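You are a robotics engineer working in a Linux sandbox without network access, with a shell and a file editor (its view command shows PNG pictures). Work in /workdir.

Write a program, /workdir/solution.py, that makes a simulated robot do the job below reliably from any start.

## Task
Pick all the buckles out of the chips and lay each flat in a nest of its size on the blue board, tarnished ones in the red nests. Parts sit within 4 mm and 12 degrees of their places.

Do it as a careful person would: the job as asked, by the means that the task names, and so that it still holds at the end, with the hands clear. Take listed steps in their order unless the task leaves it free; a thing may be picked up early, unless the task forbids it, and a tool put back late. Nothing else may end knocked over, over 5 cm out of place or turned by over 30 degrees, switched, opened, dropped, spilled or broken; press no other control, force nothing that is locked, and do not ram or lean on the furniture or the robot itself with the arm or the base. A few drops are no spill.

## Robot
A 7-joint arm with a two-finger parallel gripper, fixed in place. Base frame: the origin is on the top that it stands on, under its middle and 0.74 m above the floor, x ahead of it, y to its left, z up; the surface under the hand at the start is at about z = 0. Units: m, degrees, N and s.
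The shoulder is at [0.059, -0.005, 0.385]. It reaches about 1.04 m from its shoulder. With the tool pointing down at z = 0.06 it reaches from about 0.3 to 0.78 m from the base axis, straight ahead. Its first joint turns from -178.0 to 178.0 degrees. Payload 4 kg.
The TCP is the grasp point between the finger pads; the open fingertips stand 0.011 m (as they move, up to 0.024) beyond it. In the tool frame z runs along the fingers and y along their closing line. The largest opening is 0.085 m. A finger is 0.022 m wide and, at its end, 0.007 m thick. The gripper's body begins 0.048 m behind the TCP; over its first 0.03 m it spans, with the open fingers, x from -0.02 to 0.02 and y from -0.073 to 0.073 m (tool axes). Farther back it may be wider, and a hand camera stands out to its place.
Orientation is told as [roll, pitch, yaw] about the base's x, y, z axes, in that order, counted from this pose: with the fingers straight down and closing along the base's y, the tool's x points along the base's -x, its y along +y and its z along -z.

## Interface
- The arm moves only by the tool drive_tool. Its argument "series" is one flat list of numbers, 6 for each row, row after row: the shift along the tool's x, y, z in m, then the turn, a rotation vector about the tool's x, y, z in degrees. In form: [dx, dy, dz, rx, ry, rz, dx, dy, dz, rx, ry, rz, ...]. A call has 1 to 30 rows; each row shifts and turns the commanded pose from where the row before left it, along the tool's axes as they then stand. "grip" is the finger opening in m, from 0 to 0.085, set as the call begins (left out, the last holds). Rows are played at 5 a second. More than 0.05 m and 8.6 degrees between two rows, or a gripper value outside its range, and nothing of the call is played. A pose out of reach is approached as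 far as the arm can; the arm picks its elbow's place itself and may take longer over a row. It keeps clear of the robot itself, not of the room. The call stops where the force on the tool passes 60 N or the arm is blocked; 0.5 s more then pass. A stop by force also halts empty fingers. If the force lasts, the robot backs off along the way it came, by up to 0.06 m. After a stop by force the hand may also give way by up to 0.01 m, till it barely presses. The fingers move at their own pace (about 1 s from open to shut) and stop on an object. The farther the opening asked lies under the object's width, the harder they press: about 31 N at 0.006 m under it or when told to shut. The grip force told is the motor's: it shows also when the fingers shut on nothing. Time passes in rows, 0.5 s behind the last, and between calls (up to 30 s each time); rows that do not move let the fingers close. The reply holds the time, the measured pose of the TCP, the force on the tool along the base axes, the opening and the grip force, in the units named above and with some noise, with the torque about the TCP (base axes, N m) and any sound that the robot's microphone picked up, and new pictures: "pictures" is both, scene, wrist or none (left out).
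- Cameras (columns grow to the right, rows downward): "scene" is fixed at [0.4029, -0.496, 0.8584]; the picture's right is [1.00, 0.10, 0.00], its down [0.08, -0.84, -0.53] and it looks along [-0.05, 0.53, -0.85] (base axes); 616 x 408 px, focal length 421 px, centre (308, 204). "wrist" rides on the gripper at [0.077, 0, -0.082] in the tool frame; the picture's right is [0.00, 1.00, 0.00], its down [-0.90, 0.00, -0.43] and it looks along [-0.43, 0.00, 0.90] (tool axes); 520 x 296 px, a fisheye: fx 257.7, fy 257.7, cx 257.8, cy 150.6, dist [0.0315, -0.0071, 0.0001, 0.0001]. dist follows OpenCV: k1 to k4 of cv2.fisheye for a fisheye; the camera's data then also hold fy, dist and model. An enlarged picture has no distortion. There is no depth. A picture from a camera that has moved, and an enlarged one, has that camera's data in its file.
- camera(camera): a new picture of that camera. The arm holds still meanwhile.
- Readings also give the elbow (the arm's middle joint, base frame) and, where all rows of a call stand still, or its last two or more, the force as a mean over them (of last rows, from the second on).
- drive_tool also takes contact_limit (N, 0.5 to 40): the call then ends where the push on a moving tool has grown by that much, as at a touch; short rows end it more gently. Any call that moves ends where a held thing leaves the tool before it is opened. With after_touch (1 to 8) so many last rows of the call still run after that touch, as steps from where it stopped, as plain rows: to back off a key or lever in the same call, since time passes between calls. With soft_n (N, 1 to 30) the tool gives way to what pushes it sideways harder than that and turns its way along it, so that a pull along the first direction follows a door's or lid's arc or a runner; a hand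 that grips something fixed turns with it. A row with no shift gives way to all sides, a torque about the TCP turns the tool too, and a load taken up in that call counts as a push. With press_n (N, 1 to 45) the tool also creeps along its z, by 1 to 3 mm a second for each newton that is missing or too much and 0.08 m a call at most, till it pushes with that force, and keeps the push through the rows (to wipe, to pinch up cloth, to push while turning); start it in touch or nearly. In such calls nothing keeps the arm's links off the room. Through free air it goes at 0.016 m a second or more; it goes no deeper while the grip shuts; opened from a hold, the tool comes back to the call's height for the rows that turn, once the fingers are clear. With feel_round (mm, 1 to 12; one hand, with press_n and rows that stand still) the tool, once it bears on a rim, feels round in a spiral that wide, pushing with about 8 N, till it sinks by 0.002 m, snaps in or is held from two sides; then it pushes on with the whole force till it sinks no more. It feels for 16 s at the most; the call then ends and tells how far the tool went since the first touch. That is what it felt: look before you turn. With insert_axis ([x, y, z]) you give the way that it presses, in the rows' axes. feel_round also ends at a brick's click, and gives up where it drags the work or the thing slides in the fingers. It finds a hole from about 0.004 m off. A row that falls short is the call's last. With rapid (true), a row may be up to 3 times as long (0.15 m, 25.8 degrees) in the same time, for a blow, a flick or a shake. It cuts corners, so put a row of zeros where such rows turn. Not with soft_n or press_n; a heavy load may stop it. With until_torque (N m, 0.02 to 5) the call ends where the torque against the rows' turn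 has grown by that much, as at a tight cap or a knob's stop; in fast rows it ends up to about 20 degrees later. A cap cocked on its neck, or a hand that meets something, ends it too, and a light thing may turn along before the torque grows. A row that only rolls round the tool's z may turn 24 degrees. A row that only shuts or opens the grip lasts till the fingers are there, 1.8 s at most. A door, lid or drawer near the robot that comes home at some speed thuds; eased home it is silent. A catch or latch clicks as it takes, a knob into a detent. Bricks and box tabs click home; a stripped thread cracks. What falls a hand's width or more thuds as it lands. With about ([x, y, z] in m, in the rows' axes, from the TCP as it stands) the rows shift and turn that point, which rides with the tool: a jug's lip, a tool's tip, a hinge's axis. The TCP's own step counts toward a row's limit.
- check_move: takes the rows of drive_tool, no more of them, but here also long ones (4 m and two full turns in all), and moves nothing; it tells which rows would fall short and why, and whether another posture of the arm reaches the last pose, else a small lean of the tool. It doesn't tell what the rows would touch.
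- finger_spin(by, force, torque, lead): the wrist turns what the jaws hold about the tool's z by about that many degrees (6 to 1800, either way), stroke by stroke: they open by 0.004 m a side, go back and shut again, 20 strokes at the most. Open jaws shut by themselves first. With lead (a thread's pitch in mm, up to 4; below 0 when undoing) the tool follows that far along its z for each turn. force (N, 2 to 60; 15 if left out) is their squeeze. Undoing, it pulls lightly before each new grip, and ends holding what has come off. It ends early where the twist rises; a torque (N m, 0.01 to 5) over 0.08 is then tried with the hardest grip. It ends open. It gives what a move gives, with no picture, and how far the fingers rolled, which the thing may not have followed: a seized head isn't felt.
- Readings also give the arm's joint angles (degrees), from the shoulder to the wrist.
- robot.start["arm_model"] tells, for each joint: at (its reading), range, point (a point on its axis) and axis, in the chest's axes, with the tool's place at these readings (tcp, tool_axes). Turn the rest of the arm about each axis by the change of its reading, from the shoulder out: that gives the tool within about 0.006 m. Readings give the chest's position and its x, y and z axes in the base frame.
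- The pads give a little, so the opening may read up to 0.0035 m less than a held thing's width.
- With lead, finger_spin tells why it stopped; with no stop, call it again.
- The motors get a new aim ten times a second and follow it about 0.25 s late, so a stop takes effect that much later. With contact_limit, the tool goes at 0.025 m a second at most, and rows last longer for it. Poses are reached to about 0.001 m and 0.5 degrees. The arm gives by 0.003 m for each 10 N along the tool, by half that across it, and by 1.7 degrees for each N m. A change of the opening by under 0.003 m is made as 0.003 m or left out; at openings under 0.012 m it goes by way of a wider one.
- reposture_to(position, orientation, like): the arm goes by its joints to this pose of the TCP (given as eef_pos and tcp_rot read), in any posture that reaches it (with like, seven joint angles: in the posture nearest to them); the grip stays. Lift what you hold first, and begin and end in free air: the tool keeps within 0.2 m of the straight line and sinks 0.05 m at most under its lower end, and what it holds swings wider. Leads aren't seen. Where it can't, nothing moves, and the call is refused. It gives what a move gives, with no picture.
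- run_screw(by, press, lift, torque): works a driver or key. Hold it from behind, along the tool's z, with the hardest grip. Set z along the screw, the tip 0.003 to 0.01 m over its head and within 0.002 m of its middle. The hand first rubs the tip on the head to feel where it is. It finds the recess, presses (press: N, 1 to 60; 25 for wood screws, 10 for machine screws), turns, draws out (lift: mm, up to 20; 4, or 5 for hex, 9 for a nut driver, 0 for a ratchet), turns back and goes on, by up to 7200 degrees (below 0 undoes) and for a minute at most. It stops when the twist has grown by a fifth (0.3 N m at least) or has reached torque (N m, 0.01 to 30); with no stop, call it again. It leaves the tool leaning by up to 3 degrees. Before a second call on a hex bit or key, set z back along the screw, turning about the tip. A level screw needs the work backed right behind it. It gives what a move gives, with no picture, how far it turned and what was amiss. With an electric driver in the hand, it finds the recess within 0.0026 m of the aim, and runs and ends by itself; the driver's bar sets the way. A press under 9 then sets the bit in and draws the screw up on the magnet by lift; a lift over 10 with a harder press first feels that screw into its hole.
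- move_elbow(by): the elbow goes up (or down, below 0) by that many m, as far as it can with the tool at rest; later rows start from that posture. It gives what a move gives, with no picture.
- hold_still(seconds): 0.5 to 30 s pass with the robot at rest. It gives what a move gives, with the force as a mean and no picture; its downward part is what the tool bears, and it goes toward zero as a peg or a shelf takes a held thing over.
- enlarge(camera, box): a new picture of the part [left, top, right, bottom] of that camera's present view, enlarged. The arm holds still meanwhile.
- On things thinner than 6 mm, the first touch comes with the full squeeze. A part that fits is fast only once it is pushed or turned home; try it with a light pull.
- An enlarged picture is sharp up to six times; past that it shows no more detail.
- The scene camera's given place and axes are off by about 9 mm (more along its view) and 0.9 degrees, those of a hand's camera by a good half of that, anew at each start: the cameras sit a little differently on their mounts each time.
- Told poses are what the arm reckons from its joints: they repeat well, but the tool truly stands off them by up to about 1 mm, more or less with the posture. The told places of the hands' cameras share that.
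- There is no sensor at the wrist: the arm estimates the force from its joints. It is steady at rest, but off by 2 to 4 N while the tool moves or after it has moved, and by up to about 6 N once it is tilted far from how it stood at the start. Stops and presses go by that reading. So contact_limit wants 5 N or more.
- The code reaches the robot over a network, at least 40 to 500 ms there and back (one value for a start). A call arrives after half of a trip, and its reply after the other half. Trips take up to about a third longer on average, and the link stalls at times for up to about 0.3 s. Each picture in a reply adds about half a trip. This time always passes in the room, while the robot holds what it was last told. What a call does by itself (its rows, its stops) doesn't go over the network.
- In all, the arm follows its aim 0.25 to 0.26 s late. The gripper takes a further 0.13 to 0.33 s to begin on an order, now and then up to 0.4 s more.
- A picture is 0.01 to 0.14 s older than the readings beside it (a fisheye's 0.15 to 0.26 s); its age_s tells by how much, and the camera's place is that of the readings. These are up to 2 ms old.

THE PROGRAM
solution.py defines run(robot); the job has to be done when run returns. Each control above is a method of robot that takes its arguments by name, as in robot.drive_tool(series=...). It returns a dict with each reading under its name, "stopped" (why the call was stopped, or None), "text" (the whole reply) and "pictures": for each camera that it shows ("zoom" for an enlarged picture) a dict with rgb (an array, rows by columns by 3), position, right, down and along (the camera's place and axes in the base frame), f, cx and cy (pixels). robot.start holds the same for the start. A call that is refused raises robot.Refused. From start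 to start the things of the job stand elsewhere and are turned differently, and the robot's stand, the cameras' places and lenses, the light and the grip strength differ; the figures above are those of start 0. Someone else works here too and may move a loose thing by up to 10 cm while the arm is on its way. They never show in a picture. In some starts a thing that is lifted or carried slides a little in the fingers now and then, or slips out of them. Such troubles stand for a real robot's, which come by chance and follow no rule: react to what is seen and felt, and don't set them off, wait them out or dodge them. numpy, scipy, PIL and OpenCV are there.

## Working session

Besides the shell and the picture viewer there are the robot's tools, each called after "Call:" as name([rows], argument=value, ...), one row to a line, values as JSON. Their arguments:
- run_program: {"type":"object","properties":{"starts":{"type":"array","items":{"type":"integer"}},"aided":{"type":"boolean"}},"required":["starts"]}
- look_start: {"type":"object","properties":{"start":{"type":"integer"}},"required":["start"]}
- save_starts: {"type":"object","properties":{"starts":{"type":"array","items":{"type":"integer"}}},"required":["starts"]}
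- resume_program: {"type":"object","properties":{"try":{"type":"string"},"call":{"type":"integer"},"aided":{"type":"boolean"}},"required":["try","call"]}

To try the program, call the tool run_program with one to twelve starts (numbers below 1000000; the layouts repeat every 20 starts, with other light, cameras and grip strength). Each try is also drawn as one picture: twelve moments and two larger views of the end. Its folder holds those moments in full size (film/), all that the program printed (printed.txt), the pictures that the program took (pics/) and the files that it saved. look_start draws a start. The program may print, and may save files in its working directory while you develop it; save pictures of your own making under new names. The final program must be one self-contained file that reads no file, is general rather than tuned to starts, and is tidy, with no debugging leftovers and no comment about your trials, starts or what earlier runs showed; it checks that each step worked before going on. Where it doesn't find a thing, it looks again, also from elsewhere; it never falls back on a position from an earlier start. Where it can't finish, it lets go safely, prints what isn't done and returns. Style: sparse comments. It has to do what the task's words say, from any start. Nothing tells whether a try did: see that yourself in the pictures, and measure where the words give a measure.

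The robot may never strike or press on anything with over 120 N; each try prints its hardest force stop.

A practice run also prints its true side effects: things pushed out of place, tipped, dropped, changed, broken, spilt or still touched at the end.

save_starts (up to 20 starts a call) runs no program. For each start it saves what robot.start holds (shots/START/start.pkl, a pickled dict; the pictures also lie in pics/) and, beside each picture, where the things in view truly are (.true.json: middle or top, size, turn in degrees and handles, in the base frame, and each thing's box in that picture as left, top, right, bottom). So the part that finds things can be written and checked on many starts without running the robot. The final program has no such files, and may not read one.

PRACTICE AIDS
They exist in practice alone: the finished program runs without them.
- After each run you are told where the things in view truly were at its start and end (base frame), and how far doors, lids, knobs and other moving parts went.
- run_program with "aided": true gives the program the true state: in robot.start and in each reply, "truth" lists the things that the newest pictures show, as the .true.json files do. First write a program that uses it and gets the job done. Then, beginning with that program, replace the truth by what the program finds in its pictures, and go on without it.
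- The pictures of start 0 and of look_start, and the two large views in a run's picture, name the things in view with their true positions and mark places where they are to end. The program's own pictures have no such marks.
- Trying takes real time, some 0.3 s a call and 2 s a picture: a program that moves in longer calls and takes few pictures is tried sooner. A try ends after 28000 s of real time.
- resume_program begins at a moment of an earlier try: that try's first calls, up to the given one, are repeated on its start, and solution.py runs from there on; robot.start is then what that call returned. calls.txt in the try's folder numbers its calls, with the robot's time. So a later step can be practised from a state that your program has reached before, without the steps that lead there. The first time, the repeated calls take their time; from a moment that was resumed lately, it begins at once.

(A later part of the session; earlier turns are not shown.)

Call:
run_program(starts=[24,28], aided=true)

```text
start 24: the program crashed; ended at 954 s after 689 calls; force stops 0; side effects: spilled 4 ml or g; something was spilt; picture: runs/011_start24/film.png
truly, at the start (base frame, m): small buckle middle [0.476, 0.111, 0.017], turned -168.0 degrees; small buckle middle [0.414, 0.164, 0.017], turned -101.0 degrees; tarnished buckle middle [0.526, 0.057, 0.013], turned -48.0 degrees; tarnished buckle middle [0.332, 0.071, 0.017], turned -161.0 degrees; small buckle middle [0.593, -0.005, 0.017], turned -91.0 degrees; small buckle middle [0.466, -0.052, 0.012], turned 109.0 degrees; small buckle middle [0.498, -0.011, 0.013], turned 62.0 degrees; small buckle middle [0.363, 0.113, 0.012], turned 31.0 degrees; medium buckle middle [0.339, -0.027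, 0.022], turned 137.0 degrees; medium buckle middle [0.468, -0.143, 0.022], turned -96.0 degrees; medium buckle middle [0.432, 0.059, 0.022], turned -68.0 degrees; medium buckle middle [0.284, 0.032, 0.022], turned -159.0 degrees; large buckle middle [0.507, -0.103, 0.023], turned 36.0 degrees; large buckle middle [0.393, 0.015, 0.023], turned 34.0 degrees; large buckle middle [0.559, -0.061, 0.023], turned 49.0 degrees; large buckle middle [0.41, -0.089, 0.023], turned 33.0 degrees
truly, at the end (base frame, m): small buckle middle [0.122, 0.265, 0.02], turned -44.0 degrees; small buckle middle [0.034, 0.279, 0.02], turned -45.0 degrees; tarnished buckle middle [0.136, 0.177, 0.023], turned -46.0 degrees; tarnished buckle middle [0.136, 0.177, 0.02], turned -45.0 degrees; small buckle middle [0.072, 0.316, 0.02], turned -45.0 degrees; small buckle middle [0.224, 0.164, 0.02], turned -45.0 degrees; small buckle middle [0.174, 0.215, 0.02], turned -45.0 degrees; medium buckle middle [0.112, 0.357, 0.021], turned -45.0 degrees; medium buckle middle [0.163, 0.307, 0.021], turned -46.0 degrees; medium buckle middle [0.265, 0.204, 0.021], turned -45.0 degrees; large buckle middle [0.161, 0.406, 0.021], turned -45.0 degrees; leaflet middle [0.523, 0.289, 0.133], turned -45.0 degrees
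Traceback (most recent call last):
  File "solution.py", line 1530, in run
    Job(robot).run()
    ~~~~~~~~~~~~~~^^
  File "solution.py", line 1523, in run
    self.work()
    ~~~~~~~~~^^
  File "solution.py", line 1515, in work
    self.handle(buckle)
    ~~~~~~~~~~~^^^^^^^^
  File "solution.py", line 1329, in handle
    if not self.place(planned):
           ~~~~~~~~~~^^^^^^^^^
  File "solution.py", line 1440, in place
    arm.insist(arm.follow([near, *between(near, far, 0.012, 6), free]))
               ~~~~~~~~~~^^^^^^^^^^^^^^^^^^^^^^^^^^^^^^^^^^^^^^^^^^^^^
  File "solution.py", line 933, in follow
    self.reply = self.robot.drive_tool(series=sum(rows[i:i + 30], []), **options)
                 ~~~~~~~~~~~~~~~~~~~~~^^^^^^^^^^^^^^^^^^^^^^^^^^^^^^^^^^^^^^^^^^^
Refused: row 1 steps farther than a row can; nothing moved

start 28: the program crashed; ended at 524 s after 323 calls; force stops 0; side effects: none; picture: runs/011_start28/film.png
truly, at the start (base frame, m): small buckle middle [0.545, 0.038, 0.017], turned -170.0 degrees; small buckle middle [0.492, 0.085, 0.015], turned -113.0 degrees; tarnished buckle middle [0.611, -0.03, 0.017], turned -17.0 degrees; tarnished buckle middle [0.398, 0.017, 0.016], turned -157.0 degrees; small buckle middle [0.673, -0.087, 0.012], turned -92.0 degrees; small buckle middle [0.515, -0.11, 0.017], turned 112.0 degrees; small buckle middle [0.559, -0.064, 0.017], turned 60.0 degrees; small buckle middle [0.438, 0.044, 0.012], turned 72.0 degrees; medium buckle middle [0.413, -0.103, 0.022], turned 138.0 degrees; medium buckle middle [0.539, -0.209, 0.022], turned -101.0 degrees; medium buckle middle [0.503, -0.012, 0.022], turned -68.0 degrees; medium buckle middle [0.355, -0.039, 0.022], turned -159.0 degrees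; large buckle middle [0.581, -0.173, 0.023], turned 31.0 degrees; large buckle middle [0.464, -0.056, 0.023], turned 34.0 degrees; large buckle middle [0.63, -0.132, 0.023], turned 49.0 degrees; large buckle middle [0.48, -0.16, 0.023], turned 33.0 degrees
truly, at the end (base frame, m): small buckle middle [0.545, 0.038, 0.017], turned -170.0 degrees; tarnished buckle middle [0.611, -0.03, 0.017], turned -17.0 degrees; small buckle middle [0.673, -0.09, 0.011], turned -96.0 degrees; small buckle middle [0.515, -0.11, 0.017], turned 112.0 degrees; small buckle middle [0.105, 0.208, 0.02], turned -44.0 degrees; medium buckle middle [0.234, 0.235, 0.021], turned -45.0 degrees; medium buckle middle [0.284, 0.184, 0.021], turned -45.0 degrees; medium buckle middle [0.336, 0.134, 0.021], turned -46.0 degrees; large buckle middle [0.385, 0.183, 0.021], turned -45.0 degrees; large buckle middle [0.334, 0.234, 0.021], turned -45.0 degrees; large buckle middle [0.283, 0.285, 0.021], turned -45.0 degrees; leaflet middle [0.561, 0.264, 0.133], turned -45.0 degrees
Traceback (most recent call last):
  File "solution.py", line 1530, in run
    Job(robot).run()
    ~~~~~~~~~~~~~~^^
  File "solution.py", line 1523, in run
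    self.work()
    ~~~~~~~~~^^
  File "solution.py", line 1515, in work
    self.handle(buckle)
    ~~~~~~~~~~~^^^^^^^^
  File "solution.py", line 1329, in handle
    if not self.place(planned):
           ~~~~~~~~~~^^^^^^^^^
  File "solution.py", line 1440, in place
    arm.insist(arm.follow([near, *between(near, far, 0.012, 6), free]))
               ~~~~~~~~~~^^^^^^^^^^^^^^^^^^^^^^^^^^^^^^^^^^^^^^^^^^^^^
  File "solution.py", line 933, in follow
    self.reply = self.robot.drive_tool(series=sum(rows[i:i + 30], []), **options)
                 ~~~~~~~~~~~~~~~~~~~~~^^^^^^^^^^^^^^^^^^^^^^^^^^^^^^^^^^^^^^^^^^^
Refused: row 1 steps farther than a row can; nothing moved
```

```bash
cd /workdir && grep -v '     at \|board view\|^   <' runs/011_start24/log.txt | cut -c1-200 | awk 'NR<12 || /HANDLE|SETBACK|in nest|closed|place|grip |release|held|shove/' | sed 's/ tilt / t /g; s/ yaw / y /g' | head -150 | cut -c1-170
```

```text
   0 tray 0.86 [0.414 0.018 0.   ] 135
  17 tray 0.83 [0.442 0.002 0.   ] 135
  18 board 0.68 [0.185 0.26  0.   ] -45
  40 calibrated [ -0.63  -1.91 -13.2 ] [-0.03 -0.16  0.18] miss [0.89, 0.69, 0.8, 0.26]
  41 calibrated [ -0.63  -1.9  -13.19] [-0.03 -0.16  0.18] miss [0.89, 0.69, 0.81, 0.26]
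  41 board at [0.1777 0.2696 0.    ] -45.07
  50 sheet [0.23  0.163 0.   ] 0.9
  50 tray aligned [0.442  0.0119 0.    ] -45.0
  83 survey 16 
  83 HANDLE <large [409.8 -90.   19.1] y 31.9 t 2.3 s 0.90 c 0.00 b -0.00> open 16
  88   seen <large [409.9 -89.3  23. ] y 32.5 t 1.5 s 0.79 c 0.00 b -0.00> | true larg [410. -89.  23.] y 33.0 t 0
  92   grip <grip h 90 lean 1 along 6.6 sink 3.0 bite 5.3 span 18.0> chips 0.0 for None
 100   closed 44.9 of 44.8 high -0.3
 104   held <large [410.7 -89.   58.9] y 32.7 t 0.4 s 0.57 c 0.00 b -0.01> change [-0.1 -0.2  0.2] [-1.6 -1.5 -0.3] | true larg [411. -89.  58.] y 33.0 t 0
 117   place large [-0.1083  0.0865] drop 9.1 short 0.0
 120   held <large [163.  408.1  35.2] y -44.6 t 0.3 s 0.82 c 0.00 b -0.01> change [-0.1  0.8  0.2] [-0.3  0.2  0.1] | true larg [163. 408.  35.] y -45.0 t 0
 125   release high 9.0 off [-0.2  0.2]
 127 HANDLE <large [162.3 406.9  19.9] y -45.1 t 0.0 s 0.82 c 0.00 b -0.01> open 16
 131   in nest [-0.3 -0.6  1.6] 0.2 0.2 | TRUE [-0.  -2.   1.7] y 0 t 0 z [0.018, 0.024]
 131 HANDLE <large [560.4 -61.5  17.2] y 48.9 t 1.1 s 0.83 c 0.00 b 0.00> open 15
 147   grip <grip h 90 lean 0 along 0.0 sink 3.0 bite 5.4 span 21.6> chips 0.0 for None
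 157   closed 44.9 of 44.8 high 0.4
 171   held <large [548.5 -50.9  50.3] y 47.7 t 55.2 s 0.70 c 0.01 b -0.02> change [-0.2 -0.4  0.8] [-0.6  0.9  0.1] | true larg [549. -51.  50.] y 47.0 t 55
 190   place large [-0.0361  0.0865] drop 0.4 short 0.0
 195   held <large [213.8 357.1  34.6] y -44.9 t 0.4 s 0.83 c 0.00 b -0.00> change [ 0.2  0.6 -0.2] [-0.4  0.5  0.1] | true larg [213. 357.  34.] y -45.0 t 0
 205   release high 1.6 off [-0.4  0. ]
 210 HANDLE <large [213.3 355.7  20.1] y -45.1 t 0.0 s 0.83 c 0.00 b -0.00> open 15
 214   in nest [-0.4 -0.5  1.6] -0.4 0.0 | TRUE [-0.8 -1.2  1.7] y 0 t 0 z [0.018, 0.024]
 214 HANDLE <large [ 507.3 -104.1   17.1] y 35.8 t 0.7 s 0.80 c 0.00 b 0.00> open 14
 243   grip <grip h 90 lean 1 along 6.6 sink 3.0 bite 5.3 span 18.0> chips 0.0 for None
 257   closed 44.9 of 44.8 high 0.4
 262   held <large [ 505.6 -102.3   57.4] y 35.3 t 1.2 s 0.65 c 0.00 b -0.01> change [-0.3 -0.5  0.6] [-1.7  0.5  0.2] | true larg [ 506. -102.   57.] y 35.0 t 1
 282   place large [0.0361 0.0865] drop 8.4 short 0.0
 289   held <large [264.8 305.4  34.6] y -44.9 t 0.5 s 0.90 c 0.00 b -0.01> change [ 0.3  0.5 -0. ] [0.1 0.1 0. ] | true larg [264. 305.  34.] y -45.0 t 1
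 298   release high 8.2 off [-0.9  0.6]
 304 HANDLE <large [264.3 304.9  20. ] y -45.1 t 0.0 s 0.90 c 0.00 b -0.01> open 14
 308   in nest [0.5 0.  1.8] 0.2 0.6 | TRUE [ 0.5 -1.1  1.7] y 0 t 0 z [0.018, 0.024]
 308 HANDLE <large [393.5  15.2  18.2] y 34.0 t 5.1 s 0.70 c 0.00 b -0.00> open 13
 334   grip <grip h 90 lean -0 along -13.3 sink 3.0 bite 5.2 span 18.0> chips 0.0 for None
 351   closed 44.9 of 44.8 high -0.3
 356   held <large [391.4  15.6  58.1] y 33.5 t 0.4 s 0.63 c 0.00 b -0.01> change [-0.1  0.3 -0.5] [-0.3  0.8 -0.5] | true larg [392.  15.  58.] y 34.0 t 1
 378   place large [0.1083 0.0865] drop 8.5 short 0.0
 384   held <large [314.8 253.6  34.6] y -44.7 t 0.4 s 0.85 c 0.00 b -0.02> change [ 0.1 -0.3  0.2] [-0.3  0.3  0.4] | true larg [314. 254.  34.] y -45.0 t 0
 393   release high 9.2 off [-0.2  0.1]
 399 HANDLE <large [314.9 253.9  19.6] y -45.1 t 0.0 s 0.85 c 0.00 b -0.02> open 13
 403   in nest [-0.6 -0.7  1.7] 0.1 0.1 | TRUE [-1.  -1.1  1.7] y 0 t 0 z [0.018, 0.024]
 403 HANDLE <medium [ 468.  -144.2   19.5] y -96.1 t 5.2 s 0.90 c 0.00 b 0.00> open 12
 416   grip <grip h 90 lean -1 along 0.0 sink 2.5 bite 4.4 span 21.0> chips 0.0 for None
 432   closed 34.8 of 34.9 high 0.2
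 438   held <medium [ 468.8 -143.6   56.4] y -96.3 t 0.8 s 0.69 c 0.00 b -0.00> change [-0.6  0.5 -1. ] [ 1.4 -1.7 -0.5] | true medi [ 468. -144.   57.] y -96.0 t 0
 450   place medium [-0.1083   0.01615] drop 7.6 short 0.0
 455   held <medium [112.9 356.4  34.6] y -44.7 t 0.4 s 0.93 c 0.00 b -0.01> change [ 0.6 -0.9  1.2] [-0.4  0.4  0.6] | true medi [113. 356.  34.] y -45.0 t 1
 465   release high 9.4 off [-0.2 -0.3]
 471 HANDLE <medium [112.6 357.1  19.3] y -45.0 t 0.0 s 0.93 c 0.00 b -0.01> open 12
 476   in nest [-0.2  0.1  1.7] -0.4 0.4 | TRUE [ 0.  -1.   2.2] y 0 t 0 z [0.018, 0.023]
 476 HANDLE <medium [432.1  58.3  19.8] y -67.8 t 2.0 s 0.82 c 0.00 b -0.01> open 11
 487   grip <grip h 90 lean -0 along 0.0 sink 2.5 bite 4.4 span 22.4> chips 0.0 for None
 503   closed 35.3 of 34.9 high 0.5
 508   held <medium [432.   59.4  57.3] y -68.2 t 0.7 s 0.60 c 0.00 b -0.02> change [-0.2  0.1 -0.3] [ 0.7 -0.6 -0.3] | true medi [432.  59.  57.] y -68.0 t 0
 516   place medium [-0.0361   0.01615] drop 7.6 short 0.0
 521   held <medium [163.4 306.2  33.2] y -44.8 t 0.5 s 0.94 c 0.00 b -0.02> change [-0.1 -0.2  0.1] [-0.4  0.   0.4] | true medi [163. 306.  33.] y -45.0 t 1
 530   release high 7.8 off [-0.1  0.2]
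 536 HANDLE <medium [163.6 306.3  19.4] y -45.0 t 0.0 s 0.94 c 0.00 b -0.02> open 11
 540   in nest [-0.2  0.3  1.5] -1.1 0.8 | TRUE [-0.7 -0.2  2.2] y -1 t 0 z [0.018, 0.023]
 540 HANDLE <medium [338.4 -27.6  19.9] y 137.6 t 0.3 s 0.80 c 0.00 b 0.00> open 10
 558   grip <grip h 90 lean -2 along 0.0 sink 2.5 bite 4.5 span 21.0> chips 0.0 for None
 568   closed 35.3 of 34.9 high -0.1
 572   held <medium [341.3 -29.4  58.4] y 137.7 t 3.4 s 0.55 c 0.00 b 0.01> change [-0.9 -1.1  1.1] [0.7 7.1 0.7] | true medi [340. -29.  58.] y 137.0 t 2
 589   place medium [0.0361  0.01615] drop 11.9 short 0.0
 594   held <medium [215.8 255.3  36.7] y -45.2 t 1.9 s 0.94 c 0.00 b -0.00> change [ 0.7  1.6 -0.2] [ 1.2 -1.1 -0.3] | true medi [215. 255.  36.] y -45.0 t 2
 603   release high 11.5 off [-0.1  0.1]
 609 HANDLE <medium [214.7 255.5  19.4] y -45.0 t 0.0 s 0.94 c 0.00 b -0.00> open 10
 614   in nest [-0.1  0.2  1.7] 1.2 0.5 | TRUE [-0.8 -0.1  2.2] y 1 t 0 z [0.018, 0.023]
 614 HANDLE <medium [283.9  30.9  21.7] y -159.1 t 3.2 s 0.79 c 0.00 b -0.00> open 9
 627   grip <grip h 90 lean 28 along 0.0 sink 5.0 bite 5.0 span 12.6> chips 0.0 for None
 642   closed 35.3 of 34.9 high 0.2
 647   held <medium [283.8  30.8  57.7] y -159.5 t 1.8 s 0.74 c 0.00 b -0.00> change [-0.6 -0.1  0.1] [ 0.5 -2.2 -0.8] | true medi [284.  31.  57.] y -159.0 t 0
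 656   place medium [0.1083  0.01615] drop 5.1 short 0.0
 661   held <medium [266.5 203.8  35.4] y -44.6 t 2.7 s 0.94 c 0.00 b -0.01> change [ 0.2  0.5 -0.2] [1.8 1.8 0.3] | true medi [266. 204.  35.] y -45.0 t 2
 671   release high 5.3 off [-0.4 -0.5]
 677 HANDLE <medium [265.6 204.4  19. ] y -45.1 t 0.0 s 0.94 c 0.00 b -0.01> open 9
 680   in nest [ 0.3 -0.6  1.4] 0.2 0.2 | TRUE [-0.2 -0.7  2.2] y 0 t 0 z [0.018, 0.023]
 680 HANDLE <small [414.4 163.   16.1] y -101.0 t 3.0 s 0.90 c 0.00 b 0.00> open 8
 690   grip <grip h 90 lean 0 along 0.0 sink 2.0 bite 3.5 span 21.3> chips 1.4 for None
 706   closed 28.1 of 28.0 high -0.4
 711   held <small [413.3 165.   53.4] y -101.5 t 0.5 s 0.60 c 0.00 b 0.01> change [-0.4  0.2  0.4] [-0.1 -0.6 -0.5] | true smal [413. 165.  53.] y -101.0 t 1
 721   place small [-0.1083  -0.09395] drop 9.3 short 0.0
 726   held <small [ 34.6 279.7  34. ] y -44.3 t 1.7 s 0.93 c 0.00 b -0.01> change [ 0.2 -0.3 -0.2] [0.5 1.1 0.5] | true smal [ 35. 280.  34.] y -44.0 t 2
 735   release high 10.0 off [ 0.2 -0.8]
 741 HANDLE <small [ 34.7 279.5  18.7] y -45.0 t 0.0 s 0.93 c 0.00 b -0.01> open 8
 745   in nest [ 0.2 -0.7  1.2] 0.1 1.7 | TRUE [ 0.2 -1.2  1.7] y 0 t 0 z [0.018, 0.022]
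 745 HANDLE <small [594.1  -6.2  14.1] y -91.0 t 1.3 s 0.83 c 0.00 b 0.00> open 7
 779   grip <grip h 90 lean -1 along 0.0 sink 2.0 bite 3.5 span 20.2> chips 1.5 for None
 794   closed 28.1 of 28.0 high 0.5
 800   held <small [594.1  -6.2  51.1] y -91.0 t 0.8 s 0.64 c 0.00 b -0.00> change [-0.6  0.7 -0. ] [ 1.5 -2.9 -0. ] | true smal [594.  -7.  51.] y -91.0 t 0
 829   place small [-0.1083  -0.04197] drop 8.8 short 0.0
 836   held <small [ 71.6 315.2  33.8] y -45.2 t 0.7 s 0.93 c 0.00 b -0.01> change [ 0.7 -0.3  0.1] [-0.5  0.2 -0.1] | true smal [ 71. 315.  34.] y -45.0 t 1
 845   release high 9.1 off [-0.1  0.3]
 851 HANDLE <small [ 71.6 316.1  18.7] y -45.0 t 0.0 s 0.93 c 0.00 b -0.01> open 7
 855   in nest [0.4 0.4 1.3] 0.2 0.9 | TRUE [ 0.8 -0.1  1.7] y 0 t 0 z [0.018, 0.022]
 855 HANDLE <small [476.1 110.5  14.2] y -167.7 t 1.2 s 0.73 c 0.00 b 0.00> open 6
 871   grip <grip h 90 lean -0 along 0.0 sink 2.0 bite 3.5 span 20.2> chips 1.6 for None
 887   closed 28.1 of 28.0 high -0.2
 893   held <small [475.6 111.6  52.9] y -167.7 t 0.6 s 0.68 c 0.00 b -0.00> change [-0.8 -0.8  0.7] [ 0.5 -0.8 -0.1] | true smal [475. 111.  52.] y -168.0 t 1
 903   place small [-0.0361  -0.04197] drop 9.6 short 0.0
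 908   held <small [123.8 265.5  33.5] y -45.0 t 0.4 s 0.93 c 0.00 b -0.00> change [ 0.6  0.9 -0.4] [ 0.2 -0.3  0.1] | true smal [123. 265.  33.] y -45.0 t 0
 917   release high 9.1 off [0.4 0.4]
 922 HANDLE <small [122.7 265.6  18.7] y -45.1 t 0.0 s 0.93 c 0.00 b -0.00> open 6
 926   in nest [-0.1 -0.4  1.2] 0.6 1.5 | TRUE [ 0.  -0.7  1.7] y 1 t 0 z [0.018, 0.022]
 926 HANDLE <small [364.7 113.   11.5] y 29.1 t 36.2 s 0.44 c 0.28 b -0.02> open 5
 958   grip <grip h 0 lean 53 along 2.1 sink 4.5 bite 3.1 span 7.3> chips 5.9 for None
 973   closed 33.1 of 33.2 high 0.9
 985   held <small [364.8 105.4  52.1] y -19.9 t 12.4 s 0.72 c 0.06 b -0.00> change [-0.9  0.6  2.2] [10.7  4.6 -1.9] | true smal [365. 105.  53.] y -20.0 t 10
 986 grips for small [ 86. 229.   0.] [(5.0, <grip h 90 lean 58 along -2.1 sink 2.0 bite 2.2 span 5.0>), (5.2, <grip h 90 lean 62 along -4.1 sink 2.0 bite 2.5 span 5.6>)]
 987 grips for small [174. 214.   0.] [(2.0, <grip h 90 lean 40 along 2.1 sink 2.0 bite 2.4 span 5.0>), (2.2, <grip h 90 lean 35 along 2.1 sink 2.0 bite 2.3 span 5.0>)]
 989 grips for small [224. 163.   0.] [(2.0, <grip h 90 lean 40 along 2.1 sink 2.0 bite 2.4 span 5.0>), (2.2, <grip h 90 lean 35 along 2.1 sink 2.0 bite 2.3 span 5.0>)]
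1013 HANDLE <small [ 318.5 -253.8    2. ] y -30.0 t 0.0 s 0.72 c 0.06 b -0.00> open 5
1026   grip <grip h 90 lean 58 along -2.1 sink 2.0 bite 2.2 span 5.0> chips 0 for [-0.0361  -0.09395]
1040   closed 28.1 of 28.0 high 0.3
1045   held <small [ 318.4 -258.3   33.6] y -28.7 t 2.2 s 0.55 c 0.00 b 0.00> change [-0.1 -2.2 -2.6] [-2.2 -0.  -0.2] | true smal [ 319. -257.   36.] y -29.0 t 0
1080   place small [-0.0361  -0.09395] drop 8.3 short 0.005
1085   held <small [ 92.6 235.8  31.5] y -45.2 t 1.5 s 0.89 c 0.00 b -0.01> change [0.2 0.8 1.3] [-1.6  0.1  0. ] | true smal [ 93. 237.  33.] y -45.0 t 2
1093   release high 8.5 off [0. 1.]
1099 HANDLE <small [ 89.2 231.5  18.7] y -45.1 t 0.0 s 0.89 c 0.00 b -0.01> open 5
1104   in nest [-0.6  8.1  5.8] 0.1 14.2 | TRUE [-0.6  8.1  5.7] y 0 t 13 z [0.018, 0.03]
1107   shove 24.5 to 16.8 lean 50.0 skew 0
1118 HANDLE <small [ 85.9 229.   18.3] y -45.1 t 0.0 s 0.74 c 0.00 b -0.07> open 5
1122   in nest [-0.6 -0.7  1.8] 0.1 0.9 | TRUE [-0.6 -1.8  1.7] y 0 t 0 z [0.018, 0.022]
1122 HANDLE <small [499.  -12.4  15.7] y 61.0 t 33.3 s 0.41 c 0.27 b -0.02> open 4
1160   grip <grip h 180 lean 15 along -2.1 sink 3.0 bite 3.2 span 9.5> chips 2.2 for None
1176   closed 33.1 of 33.2 high 0.8
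1188   held <small [497.  -13.6  49.9] y 52.0 t 37.5 s 0.68 c 0.00 b -0.01> change [-0.2 -0.3  0.4] [-1.7  2.3 -1.6] | true smal [497. -14.  50.] y 52.0 t 38
1208 HANDLE <small [ 368.  -303.3    2. ] y 120.0 t 0.0 s 0.68 c 0.00 b -0.01> open 4
1219   grip <grip h 90 lean 40 along 2.1 sink 2.0 bite 2.4 span 5.0> chips 0 for [ 0.0361  -0.04197]
1234   closed 28.1 of 28.0 high -0.2
1239   held <small [ 370.6 -303.    37. ] y 121.5 t 1.4 s 0.49 c 0.00 b 0.00> change [-0.9  0.2  0.1] [-0.2 -1.3  0.2] | true smal [ 370. -303.   37.] y 121.0 t 0
1257   place small [ 0.0361  -0.04197] drop 1.9 short 0.0
1262   held <small [174.4 213.7  33.2] y -45.3 t 1.7 s 0.93 c 0.00 b -0.00> change [0.5 0.6 0.1] [ 0.5  1.6 -0.4] | true smal [174. 214.  33.] y -45.0 t 2
1272   release high 1.9 off [-0.   0.1]
1278 HANDLE <small [173.4 214.   18.7] y -45.1 t 0.0 s 0.93 c 0.00 b -0.00> open 4
1283   in nest [0.1 0.7 1.4] 0.2 0.3 | TRUE [-0.   0.8  1.7] y 0 t 0 z [0.018, 0.022]
1283 HANDLE <small [465.1 -51.7  15.2] y 109.3 t 32.5 s 0.34 c 0.33 b -0.02> open 3
1322   grip <grip h 180 lean 10 along -6.2 sink 3.0 bite 3.4 span 8.4> chips 5.1 for None
1332   closed 32.9 of 33.2 high 1.8
1341   held <small [467.5 -57.   50.8] y 111.3 t 45.5 s 0.48 c 0.00 b 0.01> change [ 0.5 -0.6  0.9] [ 1.7 -0.8 -0.2] | true smal [467. -57.  52.] y 111.0 t 48
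1350 HANDLE <small [ 368.  -303.3    2. ] y 120.0 t 0.0 s 0.48 c 0.00 b 0.01> open 3
1356   grip <grip h 90 lean 40 along 2.1 sink 2.0 bite 2.4 span 5.0> chips 0 for [ 0.1083  -0.04197]
1364   closed 28.1 of 28.0 high -0.0
1366   held <small [ 369.2 -303.    36.5] y 119.9 t 0.8 s 0.59 c 0.00 b 0.00> change [-0.4 -0.2 -0.4] [ 0.8 -0.3  0.3] | true smal [ 369. -303.   37.] y 120.0 t 0
1375   place small [ 0.1083  -0.04197] drop 1.5 short 0.0
```

```bash
cd /workdir && cat > lg.sh <<'E'
#!/bin/bash
# lg.sh run from to : condensed log
grep -v '     at \|board view\|^   <\|again\|board off' runs/$1/log.txt | awk -v a=${2:-0} -v b=${3:-99999} '$1+0>=a && $1+0<=b' | sed 's/ tilt / t /g; s/ yaw / y /g; s/  */ /g; s/tarnished/tarn/g; s/ c 0.00//g; s/ b -\?0.0[0-2]//g' | cut -c1-${W:-150}
E
chmod +x lg.sh; ./lg.sh 011_start24 1380 | grep -v 'HANDLE\|grips for' | head -40; tail -4 runs/011_start24/log.txt | cut -c1-250;  tail -6 runs/011_start28/log.txt | cut -c1-250; grep -h "stopped\|short" runs/011_start2?/log.txt | grep ' at \|check' | cut -c1-260 | head
```

```text
1383 release high 2.2 off [-0.4 0.6]
1388 seen <small [224.7 164.1 20.2] y -44.6 t 0.2 s 0.88 b -0.03> | true smal [224. 164. 20.] y -45.0 t 0
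1388 in nest [-0.1 0.7 1.5] 0.4 0.2 | TRUE [-0.8 0.1 1.7] y 0 t 0 z [0.018, 0.022]
1392 seen <tarn [331. 69.9 18.3] y -160.4 t 0.8 s 0.74 b 0.11> | true tarn [331. 70. 17.] y -160.0 t 1
1396 grip <grip h 90 lean -1 along 0.0 sink 2.0 bite 3.5 span 20.2> chips 0.7 for None
1404 closed 28.1 of 28.0 high 0.7
1408 held <tarn [331.7 70.3 52. ] y -160.2 t 1.5 s 0.71 b 0.11> change [-1. -0.4 -0.2] [0.9 0.8 0.2] | true tarn [331. 70. 51.] y -160.0 t 1
1427 seen <tarn [ 347.1 -224.8 2.6] y 134.9 t 0.8 s 0.65 b 0.11> | true tarn [ 346. -225. 2.] y 135.0 t 0
1429 grip <grip h 90 lean 50 along 2.1 sink 2.0 bite 2.2 span 4.5> chips 0 for [ 0.0361 -0.09395]
1436 closed 28.1 of 28.0 high -0.2
1439 held <tarn [ 347.7 -225. 35.6] y 135.2 t 1.9 s 0.62 b 0.11> change [-0.8 -0.1 -0.9] [-1.4 -1.3 0.3] | true tarn [ 347. -225. 37.] y 135.0 t 0
1448 place tarn [ 0.0361 -0.09395] drop 2.1 short 0.0
1451 held <tarn [140.3 180. 31.9] y -45.3 t 1.6 s 0.83 b 0.10> change [0.7 0.7 1.2] [ 0.5 1.4 -0.4] | true tarn [140. 180. 32.] y -45.0 t 2
1456 release high 2.7 off [ 0. -0.4]
1461 seen <tarn [136.8 177.2 21.1] y -44.9 t 1.8 s 0.84 b 0.11> | true tarn [136. 177. 20.] y -45.0 t 0
1461 in nest [-1.8 -0.2 2.5] 0.2 1.8 | TRUE [ 0. -1. 1.7] y 0 t 0 z [0.018, 0.022]
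1461 SETBACK no grip in reach
1463 seen <tarn [136.6 177. 20.9] y -44.9 t 1.8 s 0.84 b 0.11> | true tarn [136. 177. 20.] y -45.0 t 0
1463 in nest [-2.9 -0.2 2.3] 0.1 1.8 | TRUE [ 0. -1. 1.7] y 0 t 0 z [0.018, 0.022]
1463 SETBACK no grip in reach
1465 seen <tarn [136.6 177. 20.8] y -45.0 t 0.6 s 0.83 b 0.11> | true tarn [136. 177. 20.] y -45.0 t 0
1465 in nest [-2.8 -0.2 2.1] 0.0 0.6 | TRUE [ 0. -1. 1.7] y 0 t 0 z [0.018, 0.022]
1465 SETBACK no grip in reach
1467 seen <tarn [136.7 177.2 20.7] y -44.9 t 1.2 s 0.84 b 0.11> | true tarn [136. 177. 20.] y -45.0 t 0
1467 in nest [-1.8 -0.2 2.1] 0.1 1.2 | TRUE [ 0. -1. 1.7] y 0 t 0 z [0.018, 0.022]
1467 SETBACK no grip in reach
1471 seen <tarn [525.8 57.4 14. ] y -48.4 t 29.4 s 0.59 c 0.10 b 0.11> | true tarn [526. 58. 13.] y -49.0 t 29
1480 seen <tarn [526. 57.6 12.7] y -48.3 t 27.9 s 0.49 c 0.10 b 0.11> | true tarn [526. 58. 13.] y -49.0 t 29
1485 grip <grip h 0 lean 28 along 6.2 sink 4.5 bite 3.1 span 7.8> chips 2.8 for None
1494 closed 32.9 of 33.2 high 0.5
1502 held <tarn [518.2 49.4 50. ] y -48.8 t 23.7 s 0.67 c 0.04 b 0.11> change [0.4 0.5 0. ] [ 5.4 -4.1 0.1] | true tarn [518. 49. 50.] y -48.0 t 27
1518 seen <tarn [ 297.1 -177.1 4.6] y -168.1 t 8.8 s 0.76 b 0.11> | true tarn [ 297. -177. 4.] y -168.0 t 7
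1521 grip <grip h 90 lean -9 along 0.0 sink 2.0 bite 3.9 span 16.2> chips 0.0 for None
1531 closed 28.1 of 28.0 high -0.2
1535 held <tarn [ 298.3 -178.5 39.7] y -168.4 t 8.1 s 0.54 b 0.11> change [-1. 0.4 -0.2] [ 0.8 1.6 -0.2] | true tarn [ 298. -179. 40.] y -168.0 t 8
1547 seen <tarn [ 264.9 -222.7 1.9] y 85.1 t 23.7 s 0.41 b 0.11> | true tarn [ 264. -225. 2.] y 86.0 t 0
1551 seen <tarn [ 264.9 -223.7 1.9] y 86.1 t 13.3 s 0.42 b 0.11> | true tarn [ 264. -225. 2.] y 86.0 t 0
1556 grip <grip h 0 lean 13 along 6.2 sink 4.5 bite 4.5 span 14.0> chips 0.0 for None
1561 closed 27.6 of 33.2 high 3.4
1564 SETBACK the fingers missed
1616     at [0.1437 0.1858 0.0526] [-4.1, 41.2, 42.6] h 347 q [ 31  69 -38 112  33  56 132] F [-1.4, -0.4, 0.1] w 0.0281 40.7 
1618     at [0.1437 0.1858 0.0526] [-4.1, 41.2, 42.7] h 347 q [ 31  69 -38 112  33  56 132] F [-1.3, -0.5, -0.1] w 0.0281 40.3 
1618   release high 12.2 off [1.4 0.6]
1619     at [0.1438 0.1857 0.0522] [-3.9, 40.9, 43.1] h 347 q [ 31  69 -38 112  33  56 132] F [-1.4, -0.5, 0.5] w 0.0341 0.1 
 890     at [0.1117 0.2152 0.0525] [-2.0, 45.8, 44.4] h 343 q [ 24  88 -62 106  48  76 112] F [1.9, 0.4, -0.9] w 0.0281 25.6 
 892     at [0.1116 0.2152 0.0524] [-2.0, 45.8, 44.4] h 343 q [ 24  88 -62 106  48  76 112] F [1.9, 0.4, -1.0] w 0.0281 26.4 
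 893     at [0.1117 0.2152 0.0524] [-2.0, 45.8, 44.4] h 343 q [ 24  88 -62 106  48  76 112] F [1.9, 0.4, -0.9] w 0.0281 25.9 
 897     at [0.1082 0.2124 0.0466] [-1.8, 40.0, 44.6] h 342 q [ 24  85 -62 112  53  70 107] F [0.8, -0.2, 3.5] w 0.0281 26.1 
 897   release high 6.8 off [-0.1  0.2]
 901     at [0.1084 0.2125 0.0467] [-1.9, 39.8, 44.5] h 342 q [ 24  85 -62 112  53  70 107] F [1.1, -0.3, -0.7] w 0.034 0.0 
 746     check: row 20 (row 20: joint 7 at its end (1 is at the shoulder); short by 0.033 m and 0.0 degrees; another posture of the arm reaches the last pose)
 747     check: row 20 (row 20: joint 7 at its end (1 is at the shoulder); short by 0.033 m and 0.0 degrees; another posture of the arm reaches the last pose)
 748     check: row 21 (row 21: joint 7 at its end (1 is at the shoulder); short by 0.03 m and 0.0 degrees; another posture of the arm reaches the last pose)
 749     check: row 21 (row 21: joint 7 at its end (1 is at the shoulder); short by 0.03 m and 0.0 degrees; another posture of the arm reaches the last pose)
 283     check: row 14 (row 14: joint 7 at its end (1 is at the shoulder); short by 0.014 m and 0.0 degrees; another posture of the arm reaches the last pose)
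 284     check: row 16 (row 16: joint 7 at its end (1 is at the shoulder); short by 0.01 m and 1.0 degrees; another posture of the arm reaches the last pose)
 285     check: row 16 (row 16: joint 7 at its end (1 is at the shoulder); short by 0.01 m and 1.0 degrees; another posture of the arm reaches the last pose)
 286     check: row 16 (row 16: joint 7 at its end (1 is at the shoulder); short by 0.014 m and 0.0 degrees; another posture of the arm reaches the last pose)
 720     check: row 21, 22, 23, 24, 25, 26, 27, 28, 29, 30 (row 21: joint 6, 7 at its end (1 is at the shoulder); short by 0.004 m and 9.0 degrees; another posture of the arm r
 721     check: row 21, 22, 23, 24, 25, 26, 27, 28, 29, 30 (row 21: joint 6, 7 at its end (1 is at the shoulder); short by 0.005 m and 9.0 degrees; another posture of the arm r
```

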